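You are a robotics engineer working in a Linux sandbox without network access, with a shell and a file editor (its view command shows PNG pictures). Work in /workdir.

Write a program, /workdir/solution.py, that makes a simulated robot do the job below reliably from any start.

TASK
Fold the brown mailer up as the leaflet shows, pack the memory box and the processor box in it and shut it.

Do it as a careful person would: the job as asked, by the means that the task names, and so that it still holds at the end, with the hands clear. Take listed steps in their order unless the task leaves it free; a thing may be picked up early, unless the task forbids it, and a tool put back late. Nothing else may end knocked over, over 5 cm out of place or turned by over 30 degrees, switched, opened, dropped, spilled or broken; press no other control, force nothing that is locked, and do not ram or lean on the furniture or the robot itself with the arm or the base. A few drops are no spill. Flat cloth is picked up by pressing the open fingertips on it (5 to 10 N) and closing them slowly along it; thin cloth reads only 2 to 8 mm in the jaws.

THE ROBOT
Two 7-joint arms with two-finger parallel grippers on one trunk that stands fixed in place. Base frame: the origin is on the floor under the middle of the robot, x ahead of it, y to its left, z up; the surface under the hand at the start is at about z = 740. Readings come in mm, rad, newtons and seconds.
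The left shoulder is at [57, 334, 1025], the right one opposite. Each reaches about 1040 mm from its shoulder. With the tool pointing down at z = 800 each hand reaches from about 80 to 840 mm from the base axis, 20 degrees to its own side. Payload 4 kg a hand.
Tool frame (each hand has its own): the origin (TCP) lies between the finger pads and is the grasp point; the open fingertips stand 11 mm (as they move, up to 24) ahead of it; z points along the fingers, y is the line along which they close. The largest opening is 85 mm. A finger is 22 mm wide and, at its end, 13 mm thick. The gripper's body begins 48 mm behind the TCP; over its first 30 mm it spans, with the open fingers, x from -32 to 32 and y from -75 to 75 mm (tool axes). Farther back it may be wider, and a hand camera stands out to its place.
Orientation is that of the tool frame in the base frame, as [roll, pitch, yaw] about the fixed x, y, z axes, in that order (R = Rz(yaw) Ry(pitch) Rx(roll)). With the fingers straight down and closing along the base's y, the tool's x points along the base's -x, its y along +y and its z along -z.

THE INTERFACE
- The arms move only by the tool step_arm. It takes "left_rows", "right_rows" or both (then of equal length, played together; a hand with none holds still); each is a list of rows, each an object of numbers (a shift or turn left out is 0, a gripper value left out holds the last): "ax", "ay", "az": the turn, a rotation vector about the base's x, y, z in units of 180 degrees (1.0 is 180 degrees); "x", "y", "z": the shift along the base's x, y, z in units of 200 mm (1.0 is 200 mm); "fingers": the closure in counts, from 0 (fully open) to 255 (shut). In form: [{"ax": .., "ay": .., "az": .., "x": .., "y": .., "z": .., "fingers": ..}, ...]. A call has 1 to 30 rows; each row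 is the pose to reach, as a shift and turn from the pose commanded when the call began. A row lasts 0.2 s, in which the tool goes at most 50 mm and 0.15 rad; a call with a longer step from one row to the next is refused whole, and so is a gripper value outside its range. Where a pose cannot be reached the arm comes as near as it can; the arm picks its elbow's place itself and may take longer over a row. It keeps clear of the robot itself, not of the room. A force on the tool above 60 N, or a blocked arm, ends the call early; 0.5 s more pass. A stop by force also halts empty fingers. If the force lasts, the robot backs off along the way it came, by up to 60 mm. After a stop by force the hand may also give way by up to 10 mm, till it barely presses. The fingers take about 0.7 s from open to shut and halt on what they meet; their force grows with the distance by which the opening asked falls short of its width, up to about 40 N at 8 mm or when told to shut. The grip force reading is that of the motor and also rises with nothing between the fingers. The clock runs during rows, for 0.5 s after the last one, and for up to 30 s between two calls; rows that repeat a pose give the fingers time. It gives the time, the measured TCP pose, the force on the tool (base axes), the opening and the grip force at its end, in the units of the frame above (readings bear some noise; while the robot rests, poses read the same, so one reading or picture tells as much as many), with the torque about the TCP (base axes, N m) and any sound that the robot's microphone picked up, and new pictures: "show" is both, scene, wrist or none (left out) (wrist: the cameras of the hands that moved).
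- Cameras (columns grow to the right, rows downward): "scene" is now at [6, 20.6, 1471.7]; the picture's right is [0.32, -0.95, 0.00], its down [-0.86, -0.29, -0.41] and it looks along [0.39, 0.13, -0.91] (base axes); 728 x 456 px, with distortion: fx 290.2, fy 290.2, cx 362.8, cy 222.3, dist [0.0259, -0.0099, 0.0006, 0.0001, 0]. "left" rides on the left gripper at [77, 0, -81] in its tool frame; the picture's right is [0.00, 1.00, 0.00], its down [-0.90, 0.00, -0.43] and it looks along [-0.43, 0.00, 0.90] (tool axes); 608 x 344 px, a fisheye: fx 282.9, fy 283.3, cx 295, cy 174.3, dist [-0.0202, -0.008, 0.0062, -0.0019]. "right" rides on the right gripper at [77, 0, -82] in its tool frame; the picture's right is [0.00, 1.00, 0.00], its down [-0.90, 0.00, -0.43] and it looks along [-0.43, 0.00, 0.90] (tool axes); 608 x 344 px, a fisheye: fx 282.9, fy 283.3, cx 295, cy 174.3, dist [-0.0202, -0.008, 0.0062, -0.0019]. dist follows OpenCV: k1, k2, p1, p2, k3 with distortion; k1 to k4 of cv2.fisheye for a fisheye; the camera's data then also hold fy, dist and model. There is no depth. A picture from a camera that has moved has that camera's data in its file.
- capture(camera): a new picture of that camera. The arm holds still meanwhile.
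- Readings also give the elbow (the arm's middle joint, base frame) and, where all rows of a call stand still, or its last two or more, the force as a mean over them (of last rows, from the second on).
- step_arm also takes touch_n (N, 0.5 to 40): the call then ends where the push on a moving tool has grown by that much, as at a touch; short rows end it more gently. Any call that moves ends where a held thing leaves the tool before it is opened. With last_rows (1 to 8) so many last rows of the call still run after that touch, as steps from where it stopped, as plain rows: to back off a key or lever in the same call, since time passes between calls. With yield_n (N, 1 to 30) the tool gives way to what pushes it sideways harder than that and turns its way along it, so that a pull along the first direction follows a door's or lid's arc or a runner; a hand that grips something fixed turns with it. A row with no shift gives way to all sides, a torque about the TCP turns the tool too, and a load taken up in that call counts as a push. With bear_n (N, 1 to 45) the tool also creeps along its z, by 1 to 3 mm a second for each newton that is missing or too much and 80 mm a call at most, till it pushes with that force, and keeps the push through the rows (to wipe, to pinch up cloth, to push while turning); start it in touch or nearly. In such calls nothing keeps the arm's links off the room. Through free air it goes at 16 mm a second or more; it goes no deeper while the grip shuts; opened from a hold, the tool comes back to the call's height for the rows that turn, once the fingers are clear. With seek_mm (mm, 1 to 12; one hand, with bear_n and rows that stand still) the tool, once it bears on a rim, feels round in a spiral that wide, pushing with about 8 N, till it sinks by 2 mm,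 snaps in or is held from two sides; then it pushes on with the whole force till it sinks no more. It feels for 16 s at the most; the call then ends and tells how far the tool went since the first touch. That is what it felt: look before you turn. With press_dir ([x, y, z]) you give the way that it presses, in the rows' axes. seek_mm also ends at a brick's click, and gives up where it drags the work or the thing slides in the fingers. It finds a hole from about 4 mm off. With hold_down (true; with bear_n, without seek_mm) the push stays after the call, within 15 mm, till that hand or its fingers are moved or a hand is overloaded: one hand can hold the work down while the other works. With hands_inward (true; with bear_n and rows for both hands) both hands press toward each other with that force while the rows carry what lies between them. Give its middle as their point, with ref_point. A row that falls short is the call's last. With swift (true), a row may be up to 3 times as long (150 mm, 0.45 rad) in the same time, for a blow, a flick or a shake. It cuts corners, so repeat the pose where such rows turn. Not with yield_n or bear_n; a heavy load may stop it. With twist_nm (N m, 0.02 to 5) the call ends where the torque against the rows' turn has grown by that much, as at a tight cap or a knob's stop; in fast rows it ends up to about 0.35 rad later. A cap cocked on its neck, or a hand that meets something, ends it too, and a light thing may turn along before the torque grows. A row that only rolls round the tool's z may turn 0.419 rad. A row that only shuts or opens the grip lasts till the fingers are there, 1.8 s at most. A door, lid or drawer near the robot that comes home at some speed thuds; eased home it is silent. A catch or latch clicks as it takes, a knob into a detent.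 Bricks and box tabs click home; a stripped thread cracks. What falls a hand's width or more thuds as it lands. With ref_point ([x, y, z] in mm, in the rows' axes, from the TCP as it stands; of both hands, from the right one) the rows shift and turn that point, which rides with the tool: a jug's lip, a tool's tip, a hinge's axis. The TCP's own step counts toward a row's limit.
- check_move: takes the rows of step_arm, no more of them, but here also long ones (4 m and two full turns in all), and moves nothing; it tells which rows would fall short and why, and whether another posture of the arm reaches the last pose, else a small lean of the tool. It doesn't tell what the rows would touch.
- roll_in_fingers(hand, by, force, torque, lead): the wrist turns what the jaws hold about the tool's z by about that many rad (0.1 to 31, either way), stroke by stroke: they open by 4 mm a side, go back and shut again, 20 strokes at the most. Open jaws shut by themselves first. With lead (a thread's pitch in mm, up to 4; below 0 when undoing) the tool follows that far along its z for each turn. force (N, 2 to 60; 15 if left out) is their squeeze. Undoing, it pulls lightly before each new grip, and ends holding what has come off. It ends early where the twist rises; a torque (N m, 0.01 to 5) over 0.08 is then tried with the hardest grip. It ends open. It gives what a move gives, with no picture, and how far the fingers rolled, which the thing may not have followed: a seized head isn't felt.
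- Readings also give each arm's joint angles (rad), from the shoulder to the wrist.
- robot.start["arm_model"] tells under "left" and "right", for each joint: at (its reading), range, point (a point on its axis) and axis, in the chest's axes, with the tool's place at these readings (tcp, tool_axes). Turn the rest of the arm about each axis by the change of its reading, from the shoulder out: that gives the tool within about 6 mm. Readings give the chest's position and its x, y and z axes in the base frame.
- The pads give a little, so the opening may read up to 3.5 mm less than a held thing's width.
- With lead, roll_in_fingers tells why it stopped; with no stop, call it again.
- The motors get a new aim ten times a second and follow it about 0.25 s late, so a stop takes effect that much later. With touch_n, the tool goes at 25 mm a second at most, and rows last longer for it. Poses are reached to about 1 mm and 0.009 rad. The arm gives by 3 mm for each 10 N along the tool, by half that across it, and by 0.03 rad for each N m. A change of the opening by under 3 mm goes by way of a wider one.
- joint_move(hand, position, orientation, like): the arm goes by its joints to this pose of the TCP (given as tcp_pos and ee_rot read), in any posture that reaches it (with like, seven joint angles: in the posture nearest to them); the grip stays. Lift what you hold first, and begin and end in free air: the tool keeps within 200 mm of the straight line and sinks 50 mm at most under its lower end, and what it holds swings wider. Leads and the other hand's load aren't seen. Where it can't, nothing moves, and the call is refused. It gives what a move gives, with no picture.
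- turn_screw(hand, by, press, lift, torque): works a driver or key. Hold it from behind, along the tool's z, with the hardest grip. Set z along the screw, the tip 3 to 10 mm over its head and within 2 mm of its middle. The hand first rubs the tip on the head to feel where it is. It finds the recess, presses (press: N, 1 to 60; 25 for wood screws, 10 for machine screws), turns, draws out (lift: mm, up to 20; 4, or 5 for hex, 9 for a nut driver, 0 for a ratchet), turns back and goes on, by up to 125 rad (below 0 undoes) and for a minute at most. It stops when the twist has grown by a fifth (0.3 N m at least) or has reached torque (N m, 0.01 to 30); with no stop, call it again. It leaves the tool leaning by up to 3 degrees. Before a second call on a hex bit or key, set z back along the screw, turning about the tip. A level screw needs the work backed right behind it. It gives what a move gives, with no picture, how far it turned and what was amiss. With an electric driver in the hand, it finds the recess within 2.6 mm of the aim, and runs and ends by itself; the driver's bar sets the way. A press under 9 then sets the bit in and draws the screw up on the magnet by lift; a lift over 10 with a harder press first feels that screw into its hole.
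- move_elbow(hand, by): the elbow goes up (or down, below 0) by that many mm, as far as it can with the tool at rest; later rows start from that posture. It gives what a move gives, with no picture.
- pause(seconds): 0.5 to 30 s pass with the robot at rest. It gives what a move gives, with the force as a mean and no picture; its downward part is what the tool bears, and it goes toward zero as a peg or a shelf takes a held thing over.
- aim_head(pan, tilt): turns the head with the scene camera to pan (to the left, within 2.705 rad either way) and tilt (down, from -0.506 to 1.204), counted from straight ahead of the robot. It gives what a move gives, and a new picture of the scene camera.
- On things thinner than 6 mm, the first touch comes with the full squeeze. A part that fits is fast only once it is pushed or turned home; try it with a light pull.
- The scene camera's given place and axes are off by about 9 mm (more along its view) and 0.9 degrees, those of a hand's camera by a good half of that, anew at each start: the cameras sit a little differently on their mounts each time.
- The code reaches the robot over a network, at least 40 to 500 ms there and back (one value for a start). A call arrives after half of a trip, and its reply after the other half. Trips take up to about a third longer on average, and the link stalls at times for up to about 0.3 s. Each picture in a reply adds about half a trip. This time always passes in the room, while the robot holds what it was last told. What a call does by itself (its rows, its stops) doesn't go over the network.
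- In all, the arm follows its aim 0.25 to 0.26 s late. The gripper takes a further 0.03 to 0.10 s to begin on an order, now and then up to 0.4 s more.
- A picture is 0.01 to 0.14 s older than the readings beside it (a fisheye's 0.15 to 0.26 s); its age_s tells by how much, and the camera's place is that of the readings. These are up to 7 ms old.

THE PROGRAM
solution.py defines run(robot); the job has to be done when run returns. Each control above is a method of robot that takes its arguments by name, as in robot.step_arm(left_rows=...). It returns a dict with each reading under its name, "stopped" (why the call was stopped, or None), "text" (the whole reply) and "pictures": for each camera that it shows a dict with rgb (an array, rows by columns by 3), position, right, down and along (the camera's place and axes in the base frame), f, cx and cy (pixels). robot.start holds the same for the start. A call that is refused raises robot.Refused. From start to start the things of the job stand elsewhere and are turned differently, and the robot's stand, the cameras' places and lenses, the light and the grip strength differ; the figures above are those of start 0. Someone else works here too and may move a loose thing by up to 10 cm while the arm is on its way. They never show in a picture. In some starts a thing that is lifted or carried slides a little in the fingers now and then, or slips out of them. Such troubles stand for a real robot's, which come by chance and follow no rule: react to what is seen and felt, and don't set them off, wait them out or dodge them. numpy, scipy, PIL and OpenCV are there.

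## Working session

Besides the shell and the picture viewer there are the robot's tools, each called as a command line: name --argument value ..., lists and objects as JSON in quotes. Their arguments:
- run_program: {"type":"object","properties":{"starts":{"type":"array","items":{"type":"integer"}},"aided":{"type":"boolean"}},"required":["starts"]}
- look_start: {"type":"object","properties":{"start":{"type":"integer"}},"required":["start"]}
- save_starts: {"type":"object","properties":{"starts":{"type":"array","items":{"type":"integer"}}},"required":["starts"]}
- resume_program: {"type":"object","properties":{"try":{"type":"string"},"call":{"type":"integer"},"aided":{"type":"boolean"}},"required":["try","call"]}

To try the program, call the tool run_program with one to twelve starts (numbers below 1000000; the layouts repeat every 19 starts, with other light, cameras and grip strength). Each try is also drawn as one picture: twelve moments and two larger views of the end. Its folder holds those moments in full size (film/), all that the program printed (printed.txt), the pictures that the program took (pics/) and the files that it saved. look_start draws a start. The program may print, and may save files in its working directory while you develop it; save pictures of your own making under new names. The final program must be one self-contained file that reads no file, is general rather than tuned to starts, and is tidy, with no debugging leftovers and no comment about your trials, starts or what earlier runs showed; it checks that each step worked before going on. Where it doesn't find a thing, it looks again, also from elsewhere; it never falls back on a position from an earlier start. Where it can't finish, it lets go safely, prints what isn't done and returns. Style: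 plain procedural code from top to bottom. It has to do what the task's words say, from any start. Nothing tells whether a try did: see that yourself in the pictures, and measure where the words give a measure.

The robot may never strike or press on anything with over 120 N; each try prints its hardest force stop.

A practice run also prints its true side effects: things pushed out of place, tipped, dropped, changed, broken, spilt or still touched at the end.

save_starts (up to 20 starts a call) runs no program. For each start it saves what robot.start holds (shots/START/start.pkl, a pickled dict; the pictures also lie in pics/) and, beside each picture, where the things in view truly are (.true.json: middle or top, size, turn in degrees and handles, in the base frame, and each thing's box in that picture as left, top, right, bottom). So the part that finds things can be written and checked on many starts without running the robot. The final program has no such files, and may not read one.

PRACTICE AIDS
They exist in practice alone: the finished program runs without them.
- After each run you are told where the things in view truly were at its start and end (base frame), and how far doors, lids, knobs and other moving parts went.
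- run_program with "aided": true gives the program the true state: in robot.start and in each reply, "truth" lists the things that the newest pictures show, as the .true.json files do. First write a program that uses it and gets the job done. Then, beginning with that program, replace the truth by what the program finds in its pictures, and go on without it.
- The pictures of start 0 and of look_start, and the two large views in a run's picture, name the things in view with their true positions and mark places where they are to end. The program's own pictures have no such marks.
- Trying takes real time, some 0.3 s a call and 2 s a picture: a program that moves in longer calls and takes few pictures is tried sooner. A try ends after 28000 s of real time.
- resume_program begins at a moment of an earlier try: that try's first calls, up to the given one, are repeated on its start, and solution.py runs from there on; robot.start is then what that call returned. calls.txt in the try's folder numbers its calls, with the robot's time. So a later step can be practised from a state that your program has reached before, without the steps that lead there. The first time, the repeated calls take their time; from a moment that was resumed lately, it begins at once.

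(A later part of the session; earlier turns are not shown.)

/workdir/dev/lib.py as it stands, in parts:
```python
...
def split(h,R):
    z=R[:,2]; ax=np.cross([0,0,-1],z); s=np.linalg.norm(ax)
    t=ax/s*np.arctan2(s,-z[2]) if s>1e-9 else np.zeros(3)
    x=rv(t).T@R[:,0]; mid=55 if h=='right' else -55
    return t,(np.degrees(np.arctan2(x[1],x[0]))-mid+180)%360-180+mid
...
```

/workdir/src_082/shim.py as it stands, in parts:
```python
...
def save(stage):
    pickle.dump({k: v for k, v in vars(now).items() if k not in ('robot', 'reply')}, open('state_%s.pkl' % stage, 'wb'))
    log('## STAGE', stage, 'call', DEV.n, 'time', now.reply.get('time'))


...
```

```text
truly, at the start (base frame, mm): brown mailer middle [359.0, -205.0, 741.0], turned -64.0 degrees; memory box middle [288.0, 150.0, 748.0], turned -11.0 degrees; brown mailer inside top [363.0, -203.0, 742.0], turned -64.0 degrees; processor box middle [358.0, 28.0, 748.0], turned -179.0 degrees; brown mailer left back ear middle [382.0, -76.0, 741.0], turned to 0.0 degrees (shut 90.0, open 0.0); brown mailer left lid wing middle [458.0, -47.0, 741.0], turned to 0.0 degrees (shut 90.0, open 0.0); brown mailer left inner wall middle [283.0, -49.0, 741.0], turned to -0.0 degrees (shut 90.0, open 0.0); brown mailer left wall top middle [296.0, -75.0, 741.0], turned to -0.0 degrees (shut 90.0, open 0.0); brown mailer left outer wall middle [309.0, -103.0, 741.0], turned to -0.0 degrees (shut 90.0, open 0.0); brown mailer right outer wall middle [409.0, -308.0, 741.0], turned to -0.0 degrees (shut 90.0, open 0.0); brown mailer right wall top middle [423.0, -335.0, 741.0], turned to -0.0 degrees (shut 90.0, open 0.0); brown mailer right back ear middle [475.0, -266.0, 741.0], turned to 0.0 degrees (shut 90.0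, open 0.0); brown mailer right inner wall middle [436.0, -361.0, 741.0], turned to -0.0 degrees (shut 90.0, open 0.0); brown mailer right front ear middle [336.0, -334.0, 741.0], turned to -0.0 degrees (shut 90.0, open 0.0); brown mailer right lid wing middle [544.0, -224.0, 741.0], turned to 0.0 degrees (shut 90.0, open 0.0); brown mailer back wall middle [430.0, -170.0, 741.0], turned to -0.0 degrees (shut 90.0, open 0.0)
truly, at the end (base frame, mm): brown mailer left wall top middle [400.0, -53.0, 797.0], turned to 95.0 degrees (shut 90.0, open 0.0); brown mailer left outer wall middle [400.0, -51.0, 769.0], turned to 89.5 degrees (shut 90.0, open 0.0); brown mailer left inner wall middle [400.0, -56.0, 769.0], turned to 84.2 degrees (shut 90.0, open 0.0); brown mailer left lid wing middle [400.0, -60.0, 774.0], turned to 91.2 degrees (shut 90.0, open 0.0); brown mailer lid middle [402.0, -137.0, 795.0], turned to 91.0 degrees (shut 90.0, open 0.0); brown mailer back wall middle [453.0, -136.0, 769.0], turned to 91.4 degrees (shut 90.0, open 0.0); brown mailer tuck flap middle [353.0, -138.0, 768.0], turned to 88.5 degrees (shut 90.0, open 0.0); brown mailer front wall middle [350.0, -138.0, 769.0], turned to 86.9 degrees (shut 90.0, open 0.0); key switch middle [395.0, 274.0, 756.0], turned -90.0 degrees; key switch middle [439.0, 274.0, 756.0], turned -90.0 degrees; key switch middle [351.0, 274.0, 756.0], turned -90.0 degrees; key switch middle [307.0, 274.0, 756.0], turned -90.0 degrees; rubber stamp middle [635.0, 115.0, 779.0], turned -100.0 degrees; brown mailer right wall top middle [405.0, -221.0, 797.0], turned to 95.4 degrees (shut 90.0, open 0.0); switch holder middle [373.0, 295.0, 747.0], turned -90.0 degrees; brown mailer right outer wall middle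 [405.0, -223.0, 769.0], turned to 89.5 degrees (shut 90.0, open 0.0)
truly, parts that move: brown mailer left back ear turns from 90 (shut) to 0 (open) degrees: 0 at the start, -16.9 to 148.1 on the way, 89.5 at the end; brown mailer left lid wing turns from 90 (shut) to 0 (open) degrees: 0 at the start, -1.5 to 167.4 on the way, 91.2 at the end; brown mailer left inner wall turns from 90 (shut) to 0 (open) degrees: -0 at the start, -0 to 135.1 on the way, 84.2 at the end; brown mailer left wall top turns from 90 (shut) to 0 (open) degrees: -0 at the start, -0.2 to 97.2 on the way, 95 at the end; brown mailer left outer wall turns from 90 (shut) to 0 (open) degrees: -0 at the start, -0.4 to 90.6 on the way, 89.5 at the end; brown mailer right outer wall turns from 90 (shut) to 0 (open) degrees: -0 at the start, -0.2 to 90.6 on the way, 89.5 at the end; brown mailer right wall top turns from 90 (shut) to 0 (open) degrees: -0 at the start, -0.4 to 97.2 on the way, 95.4 at the end; brown mailer right back ear turns from 90 (shut) to 0 (open) degrees: 0 at the start, -5.4 to 144.2 on the way, 90 at the end
The mailer is folded, packed and shut.

start 59: the program ran to its end; ended at 902 s after 399 calls; force stops 0; side effects: none; picture: runs/083_start59/film.png
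truly, at the start (base frame, mm): brown mailer middle [535.0, -241.0, 741.0], turned -107.0 degrees; memory box middle [460.0, 62.0, 748.0], turned -97.0 degrees; brown mailer inside top [539.0, -242.0, 742.0], turned -107.0 degrees; processor box middle [625.0, -34.0, 750.0], turned -143.0 degrees; key switch middle [545.0, 224.0, 756.0], turned -90.0 degrees; key switch middle [501.0, 224.0, 756.0], turned -90.0 degrees; brown mailer right inner wall middle [483.0, -407.0, 741.0], turned to -0.0 degrees (shut 90.0, open 0.0); key switch middle [589.0, 224.0, 756.0], turned -90.0 degrees; key switch middle [457.0, 224.0, 756.0], turned -90.0 degrees; brown mailer right back ear middle [577.0, -365.0, 741.0], turned to 0.0 degrees (shut 90.0, open 0.0); brown mailer right wall top middle [492.0, -379.0, 741.0], turned to -0.0 degrees (shut 90.0, open 0.0); switch holder middle [523.0, 245.0, 747.0], turned -90.0 degrees; key switch middle [545.0, 266.0, 756.0], turned -90.0 degrees; key switch middle [501.0, 266.0, 756.0], turned -90.0 degrees; brown mailer right lid wing middle [657.0, -382.0, 741.0], turned to 0.0 degrees (shut 90.0, open 0.0); key switch middle [589.0, 266.0, 756.0], turned -90.0 degrees
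truly, at the end (base frame, mm): brown mailer middle [474.0, -139.0, 741.0], turned -96.0 degrees; brown mailer left wall top middle [482.0, -56.0, 797.0], turned to 94.8 degrees (shut 90.0, open 0.0); brown mailer left outer wall middle [482.0, -54.0, 769.0], turned to 89.5 degrees (shut 90.0, open 0.0); brown mailer left inner wall middle [481.0, -59.0, 769.0], turned to 84.4 degrees (shut 90.0, open 0.0); brown mailer left lid wing middle [480.0, -63.0, 774.0], turned to 93.7 degrees (shut 90.0, open 0.0); brown mailer lid middle [473.0, -139.0, 795.0], turned to 91.0 degrees (shut 90.0, open 0.0); key switch middle [501.0, 224.0, 756.0], turned -90.0 degrees; key switch middle [457.0, 224.0, 756.0], turned -90.0 degrees; key switch middle [545.0, 224.0, 756.0], turned -90.0 degrees; brown mailer tuck flap middle [424.0, -134.0, 768.0], turned to 88.5 degrees (shut 90.0, open 0.0); brown mailer back wall middle [524.0, -144.0, 769.0], turned to 91.4 degrees (shut 90.0, open 0.0); brown mailer front wall middle [421.0, -134.0, 769.0], turned to 85.5 degrees (shut 90.0, open 0.0); switch holder middle [523.0, 245.0, 747.0], turned -90.0 degrees; key switch middle [501.0, 266.0, 756.0], turned -90.0 degrees; key switch middle [457.0, 266.0, 756.0], turned -90.0 degrees; key switch middle [545.0, 266.0, 756.0], turned -90.0 degrees
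truly, parts that move: brown mailer right inner wall turns from 90 (shut) to 0 (open) degrees: -0 at the start, -0 to 127.4 on the way, 83.1 at the end; brown mailer right back ear turns from 90 (shut) to 0 (open) degrees: 0 at the start, -6.1 to 144 on the way, 90 at the end; brown mailer right wall top turns from 90 (shut) to 0 (open) degrees: -0 at the start, -0.2 to 97.3 on the way, 96.1 at the end; brown mailer right lid wing turns from 90 (shut) to 0 (open) degrees: 0 at the start, 0 to 170.1 on the way, 93.7 at the end; brown mailer right outer wall turns from 90 (shut) to 0 (open) degrees: -0 at the start, -0.2 to 90.5 on the way, 89.6 at the end; brown mailer right front ear turns from 90 (shut) to 0 (open) degrees: -0 at the start, -24.2 to 147.2 on the way, 89.4 at the end; brown mailer back wall turns from 90 (shut) to 0 (open) degrees: 0 at the start, 0 to 148.3 on the way, 91.4 at the end; brown mailer lid turns from 90 (shut) to 0 (open) degrees: -0 at the start, -13.9 to 91 on the way, 91 at the end
The mailer is folded, packed and shut.

start 60: the program ran to its end; ended at 932 s after 388 calls; force stops 0; side effects: none; picture: runs/083_start60/film.png
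truly, at the start (base frame, mm): brown mailer middle [448.0, -145.0, 741.0], turned 166.0 degrees; memory box middle [324.0, 71.0, 748.0], turned 5.0 degrees; brown mailer inside top [447.0, -149.0, 742.0], turned 166.0 degrees; processor box middle [430.0, 112.0, 748.0], turned 155.0 degrees; brown mailer left lid wing middle [505.0, -322.0, 741.0], turned to 0.0 degrees (shut 90.0, open 0.0); brown mailer left back ear middle [532.0, -246.0, 741.0], turned to 0.0 degrees (shut 90.0, open 0.0); brown mailer lid middle [410.0, -297.0, 741.0], turned to -0.0 degrees (shut 90.0, open 0.0); brown mailer left wall top middle [588.0, -180.0, 741.0], turned to -0.0 degrees (shut 90.0, open 0.0); brown mailer left outer wall middle [559.0, -173.0, 741.0], turned to -0.0 degrees (shut 90.0, open 0.0); brown mailer left inner wall middle [617.0, -188.0, 741.0], turned to -0.0 degrees (shut 90.0, open 0.0); brown mailer back wall middle [429.0, -222.0, 741.0], turned to -0.0 degrees (shut 90.0, open 0.0); brown mailer tuck flap middle [392.0, -370.0, 741.0], turned to -0.0 degrees (shut 90.0, open 0.0); leaflet middle [792.0, -191.0, 873.0], turned -90.0 degrees; brown mailer left front ear middle [570.0, -96.0, 741.0], turned to -0.0 degrees (shut 90.0, open 0.0); brown mailer right lid wing middle [314.0, -274.0, 741.0], turned to 0.0 degrees (shut 90.0, open 0.0); key switch middle [445.0, 274.0, 756.0], turned -90.0 degrees
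truly, at the end (base frame, mm): brown mailer middle [391.0, -134.0, 741.0], turned -94.0 degrees; brown mailer left wall top middle [397.0, -50.0, 797.0], turned to 94.9 degrees (shut 90.0, open 0.0); brown mailer left outer wall middle [397.0, -48.0, 769.0], turned to 89.5 degrees (shut 90.0, open 0.0); brown mailer left inner wall middle [397.0, -53.0, 769.0], turned to 84.3 degrees (shut 90.0, open 0.0); brown mailer left lid wing middle [396.0, -58.0, 774.0], turned to 93.1 degrees (shut 90.0, open 0.0); brown mailer lid middle [391.0, -134.0, 795.0], turned to 91.0 degrees (shut 90.0, open 0.0); brown mailer back wall middle [442.0, -137.0, 769.0], turned to 91.4 degrees (shut 90.0, open 0.0); brown mailer front wall middle [340.0, -130.0, 769.0], turned to 89.0 degrees (shut 90.0, open 0.0); key switch middle [401.0, 274.0, 756.0], turned -90.0 degrees; key switch middle [445.0, 274.0, 756.0], turned -90.0 degrees; key switch middle [357.0, 274.0, 756.0], turned -90.0 degrees; switch holder middle [423.0, 295.0, 747.0], turned -90.0 degrees; brown mailer right wall top middle [386.0, -217.0, 797.0], turned to 95.7 degrees (shut 90.0, open 0.0); key switch middle [401.0, 316.0, 756.0], turned -90.0 degrees; brown mailer right outer wall middle [386.0, -220.0, 769.0], turned to 89.6 degrees (shut 90.0, open 0.0); brown mailer right inner wall middle [386.0, -215.0, 769.0], turned to 83.5 degrees (shut 90.0, open 0.0)
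truly, parts that move: brown mailer left lid wing turns from 90 (shut) to 0 (open) degrees: 0 at the start, -1.4 to 169.6 on the way, 93.1 at the end; brown mailer left back ear turns from 90 (shut) to 0 (open) degrees: 0 at the start, -17.5 to 154.9 on the way, 89.5 at the end; brown mailer lid turns from 90 (shut) to 0 (open) degrees: -0 at the start, -16.9 to 91 on the way, 91 at the end; brown mailer left wall top turns from 90 (shut) to 0 (open) degrees: -0 at the start, -0.4 to 97 on the way, 94.9 at the end; brown mailer left outer wall turns from 90 (shut) to 0 (open) degrees: -0 at the start, -0.4 to 90.6 on the way, 89.5 at the end; brown mailer left inner wall turns from 90 (shut) to 0 (open) degrees: -0 at the start, -0 to 135.4 on the way, 84.3 at the end; brown mailer back wall turns from 90 (shut) to 0 (open) degrees: -0 at the start, -0.1 to 148.4 on the way, 91.4 at the end; brown mailer tuck flap turns from 90 (shut) to 0 (open) degrees: -0 at the start, -74.5 to 111.2 on the way, 88.6 at the end
The mailer is folded, packed and shut.

start 61: the program ran to its end; ended at 683 s after 334 calls; force stops 0; side effects: none; picture: runs/083_start61/film.png
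truly, at the start (base frame, mm): brown mailer middle [385.0, -75.0, 741.0], turned -95.0 degrees; memory box middle [566.0, 289.0, 748.0], turned 109.0 degrees; brown mailer inside top [389.0, -75.0, 742.0], turned -95.0 degrees; processor box middle [592.0, 172.0, 748.0], turned -65.0 degrees; brown mailer left inner wall middle [400.0, 98.0, 741.0], turned to -0.0 degrees (shut 90.0, open 0.0); brown mailer left wall top middle [397.0, 69.0, 741.0], turned to -0.0 degrees (shut 90.0, open 0.0); key switch middle [495.0, 424.0, 756.0], turned -90.0 degrees; key switch middle [539.0, 424.0, 756.0], turned -90.0 degrees; key switch middle [451.0, 424.0, 756.0], turned -90.0 degrees; brown mailer left back ear middle [471.0, 24.0, 741.0], turned to 0.0 degrees (shut 90.0, open 0.0); brown mailer left outer wall middle [395.0, 39.0, 741.0], turned to -0.0 degrees (shut 90.0, open 0.0); brown mailer back wall middle [464.0, -82.0, 741.0], turned to -0.0 degrees (shut 90.0, open 0.0); key switch middle [407.0, 424.0, 756.0], turned -90.0 degrees; brown mailer left lid wing middle [551.0, 10.0, 741.0], turned to 0.0 degrees (shut 90.0, open 0.0); rubber stamp middle [735.0, 265.0, 779.0], turned -100.0 degrees; switch holder middle [473.0, 445.0, 747.0], turned -90.0 degrees
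truly, at the end (base frame, mm): brown mailer left wall top middle [436.0, -51.0, 797.0], turned to 95.0 degrees (shut 90.0, open 0.0); brown mailer left outer wall middle [436.0, -48.0, 769.0], turned to 89.5 degrees (shut 90.0, open 0.0); brown mailer left lid wing middle [435.0, -57.0, 774.0], turned to 90.0 degrees (shut 90.0, open 0.0); brown mailer left inner wall middle [436.0, -54.0, 769.0], turned to 84.2 degrees (shut 90.0, open 0.0); brown mailer lid middle [432.0, -134.0, 795.0], turned to 91.0 degrees (shut 90.0, open 0.0); brown mailer back wall middle [483.0, -136.0, 769.0], turned to 91.4 degrees (shut 90.0, open 0.0); brown mailer front wall middle [381.0, -133.0, 769.0], turned to 88.6 degrees (shut 90.0, open 0.0); brown mailer right wall top middle [430.0, -218.0, 797.0], turned to 95.8 degrees (shut 90.0, open 0.0); brown mailer right outer wall middle [430.0, -220.0, 769.0], turned to 89.6 degrees (shut 90.0, open 0.0); brown mailer right inner wall middle [430.0, -215.0, 769.0], turned to 83.4 degrees (shut 90.0, open 0.0); rubber stamp middle [735.0, 265.0, 779.0], turned -100.0 degrees; key switch middle [451.0, 424.0, 756.0], turned -90.0 degrees; key switch middle [407.0, 424.0, 756.0], turned -90.0 degrees; key switch middle [495.0, 424.0, 756.0], turned -90.0 degrees; key switch middle [539.0, 424.0, 756.0], turned -90.0 degrees; leaflet middle [848.0, -35.0, 873.0], turned -95.0 degrees
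truly, parts that move: brown mailer left inner wall turns from 90 (shut) to 0 (open) degrees: -0 at the start, -0 to 135.7 on the way, 84.2 at the end; brown mailer left wall top turns from 90 (shut) to 0 (open) degrees: -0 at the start, -0.3 to 97 on the way, 95 at the end; brown mailer left back ear turns from 90 (shut) to 0 (open) degrees: 0 at the start, -13.4 to 150.8 on the way, 89.5 at the end; brown mailer left outer wall turns from 90 (shut) to 0 (open) degrees: -0 at the start, -0.3 to 90.6 on the way, 89.5 at the end; brown mailer back wall turns from 90 (shut) to 0 (open) degrees: -0 at the start, -0 to 147.1 on the way, 91.4 at the end; brown mailer left lid wing turns from 90 (shut) to 0 (open) degrees: 0 at the start, -1.4 to 165.6 on the way, 90 at the end; brown mailer right back ear turns from 90 (shut) to 0 (open) degrees: 0 at the start, -1.2 to 144.3 on the way, 90 at the end; brown mailer right inner wall turns from 90 (shut) to 0 (open) degrees: -0 at the start, -0 to 127.9 on the way, 83.4 at the end
The mailer is folded, packed and shut.

start 62: the program ran to its end; ended at 826 s after 365 calls; force stops 0; side effects: none; picture: runs/083_start62/film.png
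truly, at the start (base frame, mm): brown mailer middle [529.0, -91.0, 741.0], turned 83.0 degrees; memory box middle [392.0, 112.0, 748.0], turned 77.0 degrees; brown mailer inside top [525.0, -90.0, 742.0], turned 83.0 degrees; processor box middle [517.0, 201.0, 748.0], turned -149.0 degrees; brown mailer left inner wall middle [506.0, -263.0, 741.0], turned to -0.0 degrees (shut 90.0, open 0.0); brown mailer left wall top middle [510.0, -234.0, 741.0], turned to -0.0 degrees (shut 90.0, open 0.0); brown mailer left outer wall middle [514.0, -204.0, 741.0], turned to -0.0 degrees (shut 90.0, open 0.0); brown mailer left back ear middle [438.0, -186.0, 741.0], turned to 0.0 degrees (shut 90.0, open 0.0); brown mailer right inner wall middle [551.0, 81.0, 741.0], turned to -0.0 degrees (shut 90.0, open 0.0); brown mailer left front ear middle [592.0, -206.0, 741.0], turned to -0.0 degrees (shut 90.0, open 0.0); key switch middle [495.0, 324.0, 756.0], turned -90.0 degrees; key switch middle [539.0, 324.0, 756.0], turned -90.0 degrees; brown mailer right wall top middle [548.0, 52.0, 741.0], turned to -0.0 degrees (shut 90.0, open 0.0); key switch middle [451.0, 324.0, 756.0], turned -90.0 degrees; brown mailer left lid wing middle [359.0, -168.0, 741.0], turned to 0.0 degrees (shut 90.0, open 0.0); brown mailer right outer wall middle [544.0, 22.0, 741.0], turned to -0.0 degrees (shut 90.0, open 0.0)
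truly, at the end (base frame, mm): brown mailer left wall top middle [405.0, -51.0, 797.0], turned to 95.0 degrees (shut 90.0, open 0.0); brown mailer left outer wall middle [405.0, -49.0, 769.0], turned to 89.5 degrees (shut 90.0, open 0.0); brown mailer left inner wall middle [405.0, -54.0, 769.0], turned to 84.3 degrees (shut 90.0, open 0.0); brown mailer left lid wing middle [404.0, -58.0, 774.0], turned to 91.4 degrees (shut 90.0, open 0.0); brown mailer lid middle [401.0, -135.0, 795.0], turned to 91.0 degrees (shut 90.0, open 0.0); brown mailer front wall middle [350.0, -132.0, 769.0], turned to 89.0 degrees (shut 90.0, open 0.0); brown mailer back wall middle [451.0, -137.0, 769.0], turned to 91.4 degrees (shut 90.0, open 0.0); brown mailer right wall top middle [397.0, -218.0, 797.0], turned to 95.7 degrees (shut 90.0, open 0.0); brown mailer right outer wall middle [397.0, -221.0, 769.0], turned to 89.6 degrees (shut 90.0, open 0.0); brown mailer right inner wall middle [397.0, -216.0, 769.0], turned to 83.6 degrees (shut 90.0, open 0.0); key switch middle [407.0, 324.0, 756.0], turned -90.0 degrees; key switch middle [451.0, 324.0, 756.0], turned -90.0 degrees; key switch middle [495.0, 324.0, 756.0], turned -90.0 degrees; switch holder middle [473.0, 345.0, 747.0], turned -90.0 degrees; key switch middle [407.0, 366.0, 756.0], turned -90.0 degrees; key switch middle [451.0, 366.0, 756.0], turned -90.0 degrees
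truly, parts that move: brown mailer left inner wall turns from 90 (shut) to 0 (open) degrees: -0 at the start, -0 to 134.8 on the way, 84.3 at the end; brown mailer left wall top turns from 90 (shut) to 0 (open) degrees: -0 at the start, -0.2 to 97 on the way, 95 at the end; brown mailer left outer wall turns from 90 (shut) to 0 (open) degrees: -0 at the start, -0.7 to 90.6 on the way, 89.5 at the end; brown mailer left back ear turns from 90 (shut) to 0 (open) degrees: 0 at the start, -17.7 to 149.7 on the way, 89.5 at the end; brown mailer right inner wall turns from 90 (shut) to 0 (open) degrees: -0 at the start, -0 to 128.2 on the way, 83.6 at the end; brown mailer left front ear turns from 90 (shut) to 0 (open) degrees: -0 at the start, -26.6 to 155 on the way, 89.4 at the end; brown mailer right wall top turns from 90 (shut) to 0 (open) degrees: -0 at the start, -0.3 to 97.2 on the way, 95.7 at the end; brown mailer left lid wing turns from 90 (shut) to 0 (open) degrees: 0 at the start, -1.5 to 166.3 on the way, 91.4 at the end
The mailer is folded, packed and shut.

start 63: the program ran to its end; ended at 895 s after 379 calls; force stops 0; side effects: none; picture: runs/083_start63/film.png
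truly, at the start (base frame, mm): brown mailer middle [384.0, -249.0, 741.0], turned -125.0 degrees; memory box middle [255.0, 42.0, 748.0], turned 73.0 degrees; brown mailer inside top [387.0, -252.0, 742.0], turned -125.0 degrees; processor box middle [402.0, 45.0, 748.0], turned 69.0 degrees; brown mailer right lid wing middle [458.0, -420.0, 741.0], turned to 0.0 degrees (shut 90.0, open 0.0); brown mailer lid middle [513.0, -339.0, 741.0], turned to -0.0 degrees (shut 90.0, open 0.0); brown mailer tuck flap middle [574.0, -381.0, 741.0], turned to -0.0 degrees (shut 90.0, open 0.0); brown mailer right back ear middle [387.0, -380.0, 741.0], turned to 0.0 degrees (shut 90.0, open 0.0); brown mailer back wall middle [449.0, -294.0, 741.0], turned to 0.0 degrees (shut 90.0, open 0.0); brown mailer left lid wing middle [570.0, -258.0, 741.0], turned to 0.0 degrees (shut 90.0, open 0.0); brown mailer right outer wall middle [319.0, -343.0, 741.0], turned to 0.0 degrees (shut 90.0, open 0.0); brown mailer left back ear middle [507.0, -206.0, 741.0], turned to 0.0 degrees (shut 90.0, open 0.0); rubber stamp middle [635.0, 115.0, 779.0], turned -100.0 degrees; brown mailer right wall top middle [302.0, -368.0, 741.0], turned to -0.0 degrees (shut 90.0, open 0.0); brown mailer right inner wall middle [285.0, -392.0, 741.0], turned to -0.0 degrees (shut 90.0, open 0.0); stapler arm middle [759.0, -445.0, 781.0], turned to -0.0 degrees (shut 0.0, open 9.0)
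truly, at the end (base frame, mm): brown mailer middle [394.0, -134.0, 741.0], turned -92.0 degrees; brown mailer left wall top middle [397.0, -50.0, 797.0], turned to 94.7 degrees (shut 90.0, open 0.0); brown mailer left outer wall middle [397.0, -48.0, 769.0], turned to 89.5 degrees (shut 90.0, open 0.0); brown mailer left inner wall middle [397.0, -53.0, 769.0], turned to 84.5 degrees (shut 90.0, open 0.0); brown mailer left lid wing middle [396.0, -58.0, 774.0], turned to 94.3 degrees (shut 90.0, open 0.0); brown mailer lid middle [394.0, -134.0, 795.0], turned to 91.0 degrees (shut 90.0, open 0.0); brown mailer back wall middle [444.0, -136.0, 769.0], turned to 91.4 degrees (shut 90.0, open 0.0); brown mailer tuck flap middle [344.0, -132.0, 768.0], turned to 88.5 degrees (shut 90.0, open 0.0); brown mailer front wall middle [341.0, -132.0, 769.0], turned to 86.6 degrees (shut 90.0, open 0.0); key switch middle [395.0, 274.0, 756.0], turned -90.0 degrees; key switch middle [439.0, 274.0, 756.0], turned -90.0 degrees; key switch middle [351.0, 274.0, 756.0], turned -90.0 degrees; rubber stamp middle [635.0, 115.0, 779.0], turned -100.0 degrees; key switch middle [307.0, 274.0, 756.0], turned -90.0 degrees; switch holder middle [373.0, 295.0, 747.0], turned -90.0 degrees; brown mailer right wall top middle [391.0, -218.0, 797.0], turned to 95.9 degrees (shut 90.0, open 0.0)
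truly, parts that move: brown mailer right lid wing turns from 90 (shut) to 0 (open) degrees: 0 at the start, 0 to 168.3 on the way, 92.8 at the end; brown mailer lid turns from 90 (shut) to 0 (open) degrees: -0 at the start, -16.5 to 91 on the way, 91 at the end; brown mailer tuck flap turns from 90 (shut) to 0 (open) degrees: -0 at the start, -76.2 to 114.4 on the way, 88.5 at the end; brown mailer right back ear turns from 90 (shut) to 0 (open) degrees: 0 at the start, -5.1 to 146.8 on the way, 90 at the end; brown mailer back wall turns from 90 (shut) to 0 (open) degrees: 0 at the start, 0 to 148 on the way, 91.4 at the end; brown mailer left lid wing turns from 90 (shut) to 0 (open) degrees: 0 at the start, -1.5 to 172 on the way, 94.3 at the end; brown mailer right outer wall turns from 90 (shut) to 0 (open) degrees: 0 at the start, -0.2 to 90.5 on the way, 89.6 at the end; brown mailer left back ear turns from 90 (shut) to 0 (open) degrees: 0 at the start, -16.6 to 156.5 on the way, 89.5 at the end
The mailer is folded, packed and shut.
```

View /workdir/runs/083_start57/film.png

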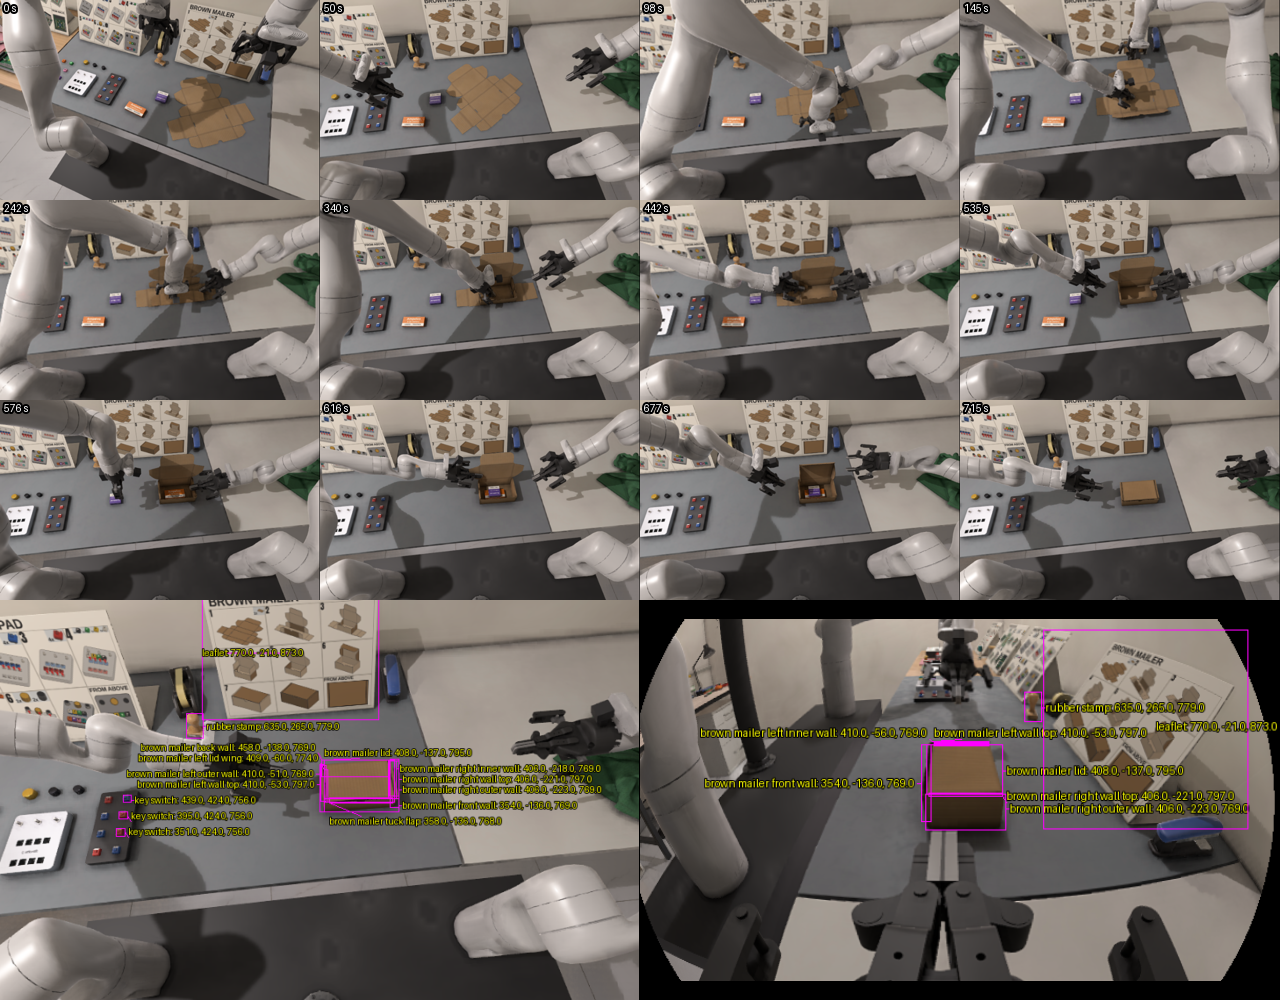

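```bash
cd /workdir; ls runs/083_start57 runs/083_start57/film; ls runs/083_start57/pics | tail -30; head -5 runs/083_start57/calls.txt; cat dev/p.py
```

```text
runs/083_start57:
calls.txt
film
film.png
pics
printed.txt
solution.py

runs/083_start57/film:
00_0s.png
01_50s.png
02_98s.png
03_145s.png
04_242s.png
05_340s.png
06_442s.png
07_535s.png
08_576s.png
09_616s.png
10_677s.png
11_715s.png
323_left.json
323_left.png
325_left.json
325_left.png
326_scene.json
326_scene.png
331_right.json
331_right.png
332_scene.json
332_scene.png
343_right.json
343_right.png
344_scene.json
344_scene.png
350_left.json
350_left.png
351_scene.json
351_scene.png
361_left.json
361_left.png
362_scene.json
362_scene.png
366_left.json
366_left.png
367_scene.json
367_scene.png
377_left.json
377_left.png
378_scene.json
378_scene.png
1 2.5 s joint_move
2 6.3 s joint_move
3 7.8 s aim_head
4 8.0 s capture
5 12.4 s step_arm
#!/usr/bin/env python3
"""p.py run_start [-c cols] [-s scale] [-crop l,t,r,b] call numbers: montage of saved shots"""
import sys,glob,pickle
from PIL import Image, ImageDraw
a=sys.argv[1:]; run=None; cols=2; sc=1; crop=None; ims=[]
while a:
    x=a.pop(0)
    if x=='-c': cols=int(a.pop(0))
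    elif x=='-s': sc=float(a.pop(0))
    elif x=='-crop': crop=tuple(int(v) for v in a.pop(0).split(',')) if a[0]!='no' else (a.pop(0) and None)
    elif '_' in x: run='/workdir/runs/'+x.replace('_','_start')
    else:
        d=pickle.load(open(run+'/shot_%03d.pkl'%int(x),'rb'))
        for n,p in d['pictures'].items():
            im=Image.fromarray(p['rgb'])
            if crop and n=='scene': im=im.crop(crop); k=608/im.width; im=im.resize((608,int(im.height*k)),Image.LANCZOS)
            im=im.resize((int(im.width*sc),int(im.height*sc)),Image.LANCZOS); ImageDraw.Draw(im).text((3,3),run[-12:]+' '+x+' '+n,fill=(255,255,0)); ims.append(im)
w=max(i.width for i in ims); h=max(i.height for i in ims); cols=min(cols,len(ims))
M=Image.new('RGB',(w*cols,h*((len(ims)+cols-1)//cols)))
for k,i in enumerate(ims): M.paste(i,((k%cols)*w,(k//cols)*h))
M.save('/workdir/tmp/a.png')
```

```bash
cd /workdir; cat > dev/ends.py <<'E'
import sys,glob,os
from PIL import Image, ImageDraw
run=sys.argv[1]
ds=sorted(glob.glob('/workdir/runs/%s_start*'%run),key=lambda d:int(d.split('start')[-1]))
W,H=300,200
M=Image.new('RGB',(W*4,H*((len(ds)+1)//2)))
for k,d in enumerate(ds):
    sc=sorted(glob.glob(d+'/pics/*_scene.png'),key=lambda p:int(os.path.basename(p).split('_')[0]))
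    for j,p in enumerate((sc[-2],sc[-1])):
        im=Image.open(p).convert('RGB').crop((290,130,500,270)).resize((W,H),Image.LANCZOS)
        ImageDraw.Draw(im).text((3,3),d.split('/')[-1]+' '+os.path.basename(p),fill=(255,255,0))
        M.paste(im,(((k%2)*2+j)*W,(k//2)*H))
M.save('/workdir/tmp/a.png')
E
python3 dev/ends.py 083
```

```text
(no output)
```

View /workdir/tmp/a.png

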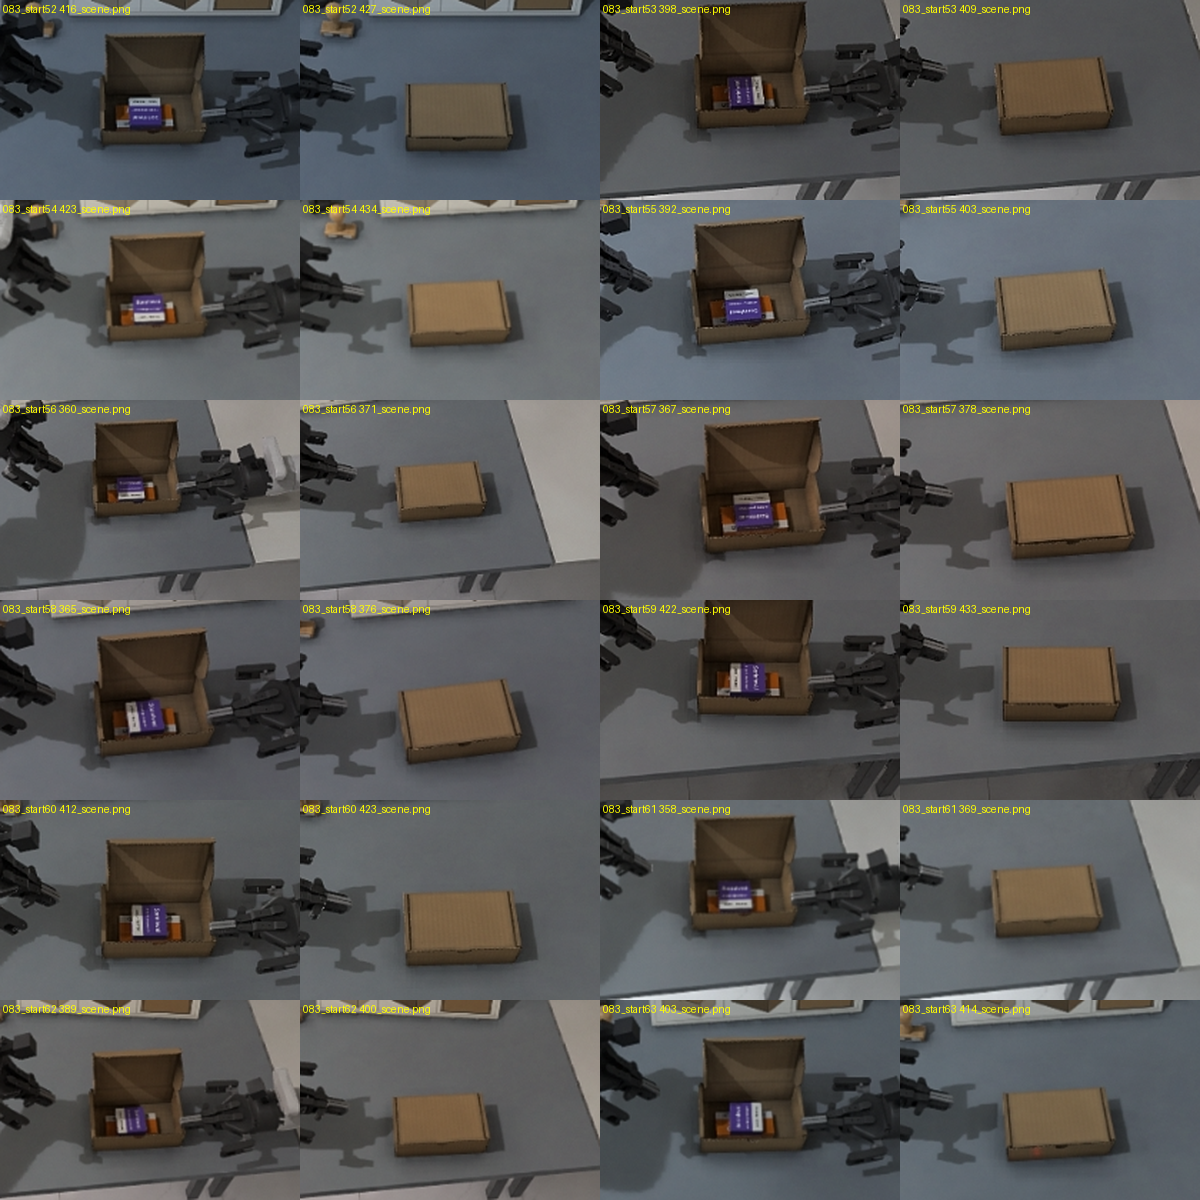

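```bash
cd /workdir; cat dev/b.sh; cat dev/m.sh; bash dev/b.sh; tail -3 solution.py
```

```text
#!/bin/bash
# b.sh [experiment file]: builds the dev solution
cd /workdir/src && cat [0-9]_*.py shim.py ${1:-exp.py} > ../solution.py && python3 -m py_compile ../solution.py
#!/bin/bash
# m.sh run_start from-stage [exclude pattern] [width]
sed -n "/STAGE $2/,\$p" /workdir/runs/${1/_/_start}/log.txt | grep -E "^## |lick|thud" | grep -vE "${3:- box | spots }" | sed -e 's/  */ /g' -e 's/^## //' -e 's/,74[12]|/|/' -E -e 's/ [LR][fb]e=(8[6-9]|9[01])\b//g' -e 's/ [LR](ow=(89|90|91)|wt=9[4-7]|iw=8[34])\b//g' | cut -c1-${4:-200}
    jobs = jobs[:DEVARGS.get('stop')]; DEV.total = len(jobs)
    return jobs[int(DEVARGS['resume'][1]) + 1:] if 'resume' in DEVARGS else jobs
DEVARGS = {}
```

run_program --starts '[64,65,66,67,68,69,70,71,72,73,74,75]'

```text
start 64: the program ran to its end; ended at 773 s after 360 calls; force stops 0; side effects: none; picture: runs/084_start64/film.png
truly, at the start (base frame, mm): brown mailer middle [443.0, -113.0, 741.0], turned 139.0 degrees; memory box middle [333.0, 119.0, 748.0], turned -119.0 degrees; brown mailer inside top [441.0, -116.0, 742.0], turned 139.0 degrees; processor box middle [467.0, 187.0, 748.0], turned 117.0 degrees; rubber stamp middle [685.0, 165.0, 779.0], turned -100.0 degrees; key switch middle [489.0, 324.0, 756.0], turned -90.0 degrees; key switch middle [445.0, 324.0, 756.0], turned -90.0 degrees; key switch middle [401.0, 324.0, 756.0], turned -90.0 degrees; brown mailer left outer wall middle [529.0, -188.0, 741.0], turned to -0.0 degrees (shut 90.0, open 0.0); key switch middle [489.0, 366.0, 756.0], turned -90.0 degrees; brown mailer left back ear middle [473.0, -241.0, 741.0], turned to 0.0 degrees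 (shut 90.0, open 0.0); brown mailer left wall top middle [552.0, -207.0, 741.0], turned to -0.0 degrees (shut 90.0, open 0.0); brown mailer right front ear middle [414.0, 14.0, 741.0], turned to -0.0 degrees (shut 90.0, open 0.0); brown mailer left inner wall middle [575.0, -227.0, 741.0], turned to -0.0 degrees (shut 90.0, open 0.0); switch holder middle [423.0, 345.0, 747.0], turned -90.0 degrees; key switch middle [445.0, 366.0, 756.0], turned -90.0 degrees
truly, at the end (base frame, mm): brown mailer middle [417.0, -132.0, 741.0], turned -93.0 degrees; brown mailer left wall top middle [421.0, -48.0, 797.0], turned to 95.0 degrees (shut 90.0, open 0.0); brown mailer left outer wall middle [421.0, -46.0, 769.0], turned to 89.5 degrees (shut 90.0, open 0.0); brown mailer left inner wall middle [421.0, -51.0, 769.0], turned to 84.2 degrees (shut 90.0, open 0.0); brown mailer left lid wing middle [420.0, -55.0, 774.0], turned to 91.9 degrees (shut 90.0, open 0.0); brown mailer lid middle [417.0, -132.0, 795.0], turned to 91.0 degrees (shut 90.0, open 0.0); brown mailer back wall middle [467.0, -135.0, 769.0], turned to 91.4 degrees (shut 90.0, open 0.0); brown mailer front wall middle [365.0, -129.0, 769.0], turned to 89.0 degrees (shut 90.0, open 0.0); brown mailer right wall top middle [412.0, -216.0, 797.0], turned to 96.0 degrees (shut 90.0, open 0.0); brown mailer right outer wall middle [412.0, -218.0, 769.0], turned to 89.6 degrees (shut 90.0, open 0.0); brown mailer right inner wall middle [412.0, -213.0, 769.0], turned to 83.3 degrees (shut 90.0, open 0.0); key switch middle [445.0, 324.0, 756.0], turned -90.0 degrees; key switch middle [401.0, 324.0, 756.0], turned -90.0 degrees; rubber stamp middle [685.0, 165.0, 779.0], turned -100.0 degrees; key switch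 middle [489.0, 324.0, 756.0], turned -90.0 degrees; key switch middle [357.0, 324.0, 756.0], turned -90.0 degrees
truly, parts that move: brown mailer left outer wall turns from 90 (shut) to 0 (open) degrees: -0 at the start, -0.2 to 90.6 on the way, 89.5 at the end; brown mailer left back ear turns from 90 (shut) to 0 (open) degrees: 0 at the start, -19.5 to 153.4 on the way, 89.5 at the end; brown mailer left wall top turns from 90 (shut) to 0 (open) degrees: -0 at the start, -0.3 to 97 on the way, 95 at the end; brown mailer right front ear turns from 90 (shut) to 0 (open) degrees: -0 at the start, -25.6 to 148.2 on the way, 89.5 at the end; brown mailer left inner wall turns from 90 (shut) to 0 (open) degrees: -0 at the start, -0 to 136 on the way, 84.2 at the end; brown mailer tuck flap turns from 90 (shut) to 0 (open) degrees: -0 at the start, -77.4 to 109.7 on the way, 88.6 at the end; brown mailer left lid wing turns from 90 (shut) to 0 (open) degrees: 0 at the start, -1.4 to 167.5 on the way, 91.9 at the end; brown mailer back wall turns from 90 (shut) to 0 (open) degrees: -0 at the start, -0 to 149.1 on the way, 91.4 at the end
The mailer is folded, packed and shut.

start 65: the program ran to its end; ended at 728 s after 353 calls; force stops 0; side effects: none; picture: runs/084_start65/film.png
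truly, at the start (base frame, mm): brown mailer middle [446.0, -121.0, 741.0], turned -99.0 degrees; memory box middle [403.0, 151.0, 748.0], turned -76.0 degrees; brown mailer inside top [450.0, -121.0, 742.0], turned -99.0 degrees; processor box middle [508.0, 126.0, 748.0], turned -171.0 degrees; brown mailer right back ear middle [506.0, -237.0, 741.0], turned to 0.0 degrees (shut 90.0, open 0.0); brown mailer back wall middle [524.0, -133.0, 741.0], turned to -0.0 degrees (shut 90.0, open 0.0); brown mailer right outer wall middle [428.0, -233.0, 741.0], turned to -0.0 degrees (shut 90.0, open 0.0); brown mailer right lid wing middle [587.0, -243.0, 741.0], turned to 0.0 degrees (shut 90.0, open 0.0); brown mailer lid middle [601.0, -145.0, 741.0], turned to -0.0 degrees (shut 90.0, open 0.0); brown mailer right wall top middle [423.0, -263.0, 741.0], turned to -0.0 degrees (shut 90.0, open 0.0); brown mailer right inner wall middle [419.0, -292.0, 741.0], turned to -0.0 degrees (shut 90.0, open 0.0); brown mailer right front ear middle [353.0, -212.0, 741.0], turned to -0.0 degrees (shut 90.0, open 0.0); brown mailer front wall middle [369.0, -108.0, 741.0], turned to 0.0 degrees (shut 90.0, open 0.0); brown mailer left back ear middle [539.0, -29.0, 741.0], turned to 0.0 degrees (shut 90.0, open 0.0); brown mailer tuck flap middle [675.0, -157.0, 741.0], turned to -0.0 degrees (shut 90.0, open 0.0); brown mailer left lid wing middle [618.0, -49.0, 741.0], turned to 0.0 degrees (shut 90.0, open 0.0)
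truly, at the end (base frame, mm): brown mailer middle [404.0, -135.0, 741.0], turned -95.0 degrees; brown mailer left wall top middle [411.0, -52.0, 797.0], turned to 94.9 degrees (shut 90.0, open 0.0); brown mailer left outer wall middle [411.0, -49.0, 769.0], turned to 89.5 degrees (shut 90.0, open 0.0); brown mailer left inner wall middle [411.0, -55.0, 769.0], turned to 84.3 degrees (shut 90.0, open 0.0); brown mailer left lid wing middle [410.0, -59.0, 774.0], turned to 92.9 degrees (shut 90.0, open 0.0); brown mailer lid middle [404.0, -135.0, 795.0], turned to 91.0 degrees (shut 90.0, open 0.0); brown mailer back wall middle [454.0, -140.0, 769.0], turned to 91.4 degrees (shut 90.0, open 0.0); brown mailer tuck flap middle [354.0, -131.0, 768.0], turned to 88.5 degrees (shut 90.0, open 0.0); brown mailer front wall middle [351.0, -130.0, 769.0], turned to 85.2 degrees (shut 90.0, open 0.0); brown mailer right wall top middle [396.0, -219.0, 797.0], turned to 95.9 degrees (shut 90.0, open 0.0); brown mailer right outer wall middle [396.0, -221.0, 769.0], turned to 89.6 degrees (shut 90.0, open 0.0); brown mailer right inner wall middle [397.0, -216.0, 769.0], turned to 83.3 degrees (shut 90.0, open 0.0); key switch middle [401.0, 324.0, 756.0], turned -90.0 degrees; key switch middle [445.0, 324.0, 756.0], turned -90.0 degrees; key switch middle [357.0, 324.0, 756.0], turned -90.0 degrees; key switch middle [489.0, 324.0, 756.0], turned -90.0 degrees
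truly, parts that move: brown mailer right back ear turns from 90 (shut) to 0 (open) degrees: 0 at the start, -5.4 to 144.1 on the way, 89.4 at the end; brown mailer back wall turns from 90 (shut) to 0 (open) degrees: -0 at the start, -0 to 148.1 on the way, 91.4 at the end; brown mailer right outer wall turns from 90 (shut) to 0 (open) degrees: -0 at the start, -0.2 to 90.6 on the way, 89.6 at the end; brown mailer right lid wing turns from 90 (shut) to 0 (open) degrees: 0 at the start, 0 to 165.3 on the way, 90 at the end; brown mailer lid turns from 90 (shut) to 0 (open) degrees: -0 at the start, -15.7 to 91 on the way, 91 at the end; brown mailer right wall top turns from 90 (shut) to 0 (open) degrees: -0 at the start, -0.2 to 97.3 on the way, 95.9 at the end; brown mailer right inner wall turns from 90 (shut) to 0 (open) degrees: -0 at the start, -0 to 128.1 on the way, 83.3 at the end; brown mailer right front ear turns from 90 (shut) to 0 (open) degrees: -0 at the start, -23.1 to 146.1 on the way, 89.5 at the end
The mailer is folded, packed and shut.

start 66: the program ran to its end; ended at 815 s after 395 calls; force stops 0; side effects: none; picture: runs/084_start66/film.png
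truly, at the start (base frame, mm): brown mailer middle [337.0, -268.0, 741.0], turned -103.0 degrees; memory box middle [503.0, 16.0, 748.0], turned 3.0 degrees; brown mailer inside top [341.0, -269.0, 742.0], turned -103.0 degrees; processor box middle [515.0, -78.0, 748.0], turned -76.0 degrees; large knob middle [483.0, 468.0, 748.0], turned -90.0 degrees; small knob middle [483.0, 410.0, 748.0], turned -90.0 degrees; small knob middle [483.0, 352.0, 748.0], turned -90.0 degrees; leaflet middle [737.0, 410.0, 873.0], turned -90.0 degrees; keypad case middle [348.0, 410.0, 757.0], turned -90.0 degrees; key switch middle [439.0, 266.0, 756.0], turned -90.0 degrees; brown mailer right lid wing middle [468.0, -400.0, 741.0], turned to 0.0 degrees (shut 90.0, open 0.0); brown mailer right back ear middle [388.0, -388.0, 741.0], turned to 0.0 degrees (shut 90.0, open 0.0); key switch middle [395.0, 266.0, 756.0], turned -90.0 degrees; key switch middle [351.0, 266.0, 756.0], turned -90.0 degrees; key switch middle [439.0, 224.0, 756.0], turned -90.0 degrees; brown mailer right wall top middle [303.0, -408.0, 741.0], turned to -0.0 degrees (shut 90.0, open 0.0)
truly, at the end (base frame, mm): brown mailer middle [407.0, -137.0, 741.0], turned -96.0 degrees; brown mailer left wall top middle [416.0, -53.0, 797.0], turned to 94.8 degrees (shut 90.0, open 0.0); brown mailer left outer wall middle [416.0, -51.0, 769.0], turned to 89.5 degrees (shut 90.0, open 0.0); brown mailer left inner wall middle [416.0, -56.0, 769.0], turned to 84.4 degrees (shut 90.0, open 0.0); brown mailer left lid wing middle [415.0, -60.0, 774.0], turned to 91.4 degrees (shut 90.0, open 0.0); key switch middle [439.0, 224.0, 756.0], turned -90.0 degrees; key switch middle [395.0, 224.0, 756.0],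 turned -90.0 degrees; brown mailer lid middle [407.0, -137.0, 795.0], turned to 91.0 degrees (shut 90.0, open 0.0); key switch middle [351.0, 224.0, 756.0], turned -90.0 degrees; brown mailer tuck flap middle [358.0, -131.0, 768.0], turned to 88.5 degrees (shut 90.0, open 0.0); brown mailer front wall middle [354.0, -131.0, 769.0], turned to 85.3 degrees (shut 90.0, open 0.0); brown mailer back wall middle [457.0, -142.0, 769.0], turned to 91.4 degrees (shut 90.0, open 0.0); switch holder middle [373.0, 245.0, 747.0], turned -90.0 degrees; key switch middle [307.0, 224.0, 756.0], turned -90.0 degrees; rubber stamp middle [635.0, 65.0, 779.0], turned -100.0 degrees; key switch middle [439.0, 266.0, 756.0], turned -90.0 degrees
truly, parts that move: brown mailer right lid wing turns from 90 (shut) to 0 (open) degrees: 0 at the start, 0 to 166.7 on the way, 90.8 at the end; brown mailer right back ear turns from 90 (shut) to 0 (open) degrees: 0 at the start, -5.1 to 146.1 on the way, 90.1 at the end; brown mailer right wall top turns from 90 (shut) to 0 (open) degrees: -0 at the start, -0.2 to 97.3 on the way, 95.7 at the end; brown mailer right inner wall turns from 90 (shut) to 0 (open) degrees: -0 at the start, -0 to 128.2 on the way, 83.5 at the end; brown mailer right outer wall turns from 90 (shut) to 0 (open) degrees: -0 at the start, -0.2 to 90.6 on the way, 89.5 at the end; brown mailer right front ear turns from 90 (shut) to 0 (open) degrees: -0 at the start, -24.6 to 147.6 on the way, 89.4 at the end; brown mailer back wall turns from 90 (shut) to 0 (open) degrees: -0 at the start, -0 to 148.1 on the way, 91.4 at the end; brown mailer front wall turns from 90 (shut) to 0 (open) degrees: 0 at the start, 0 to 151.3 on the way, 85.3 at the end
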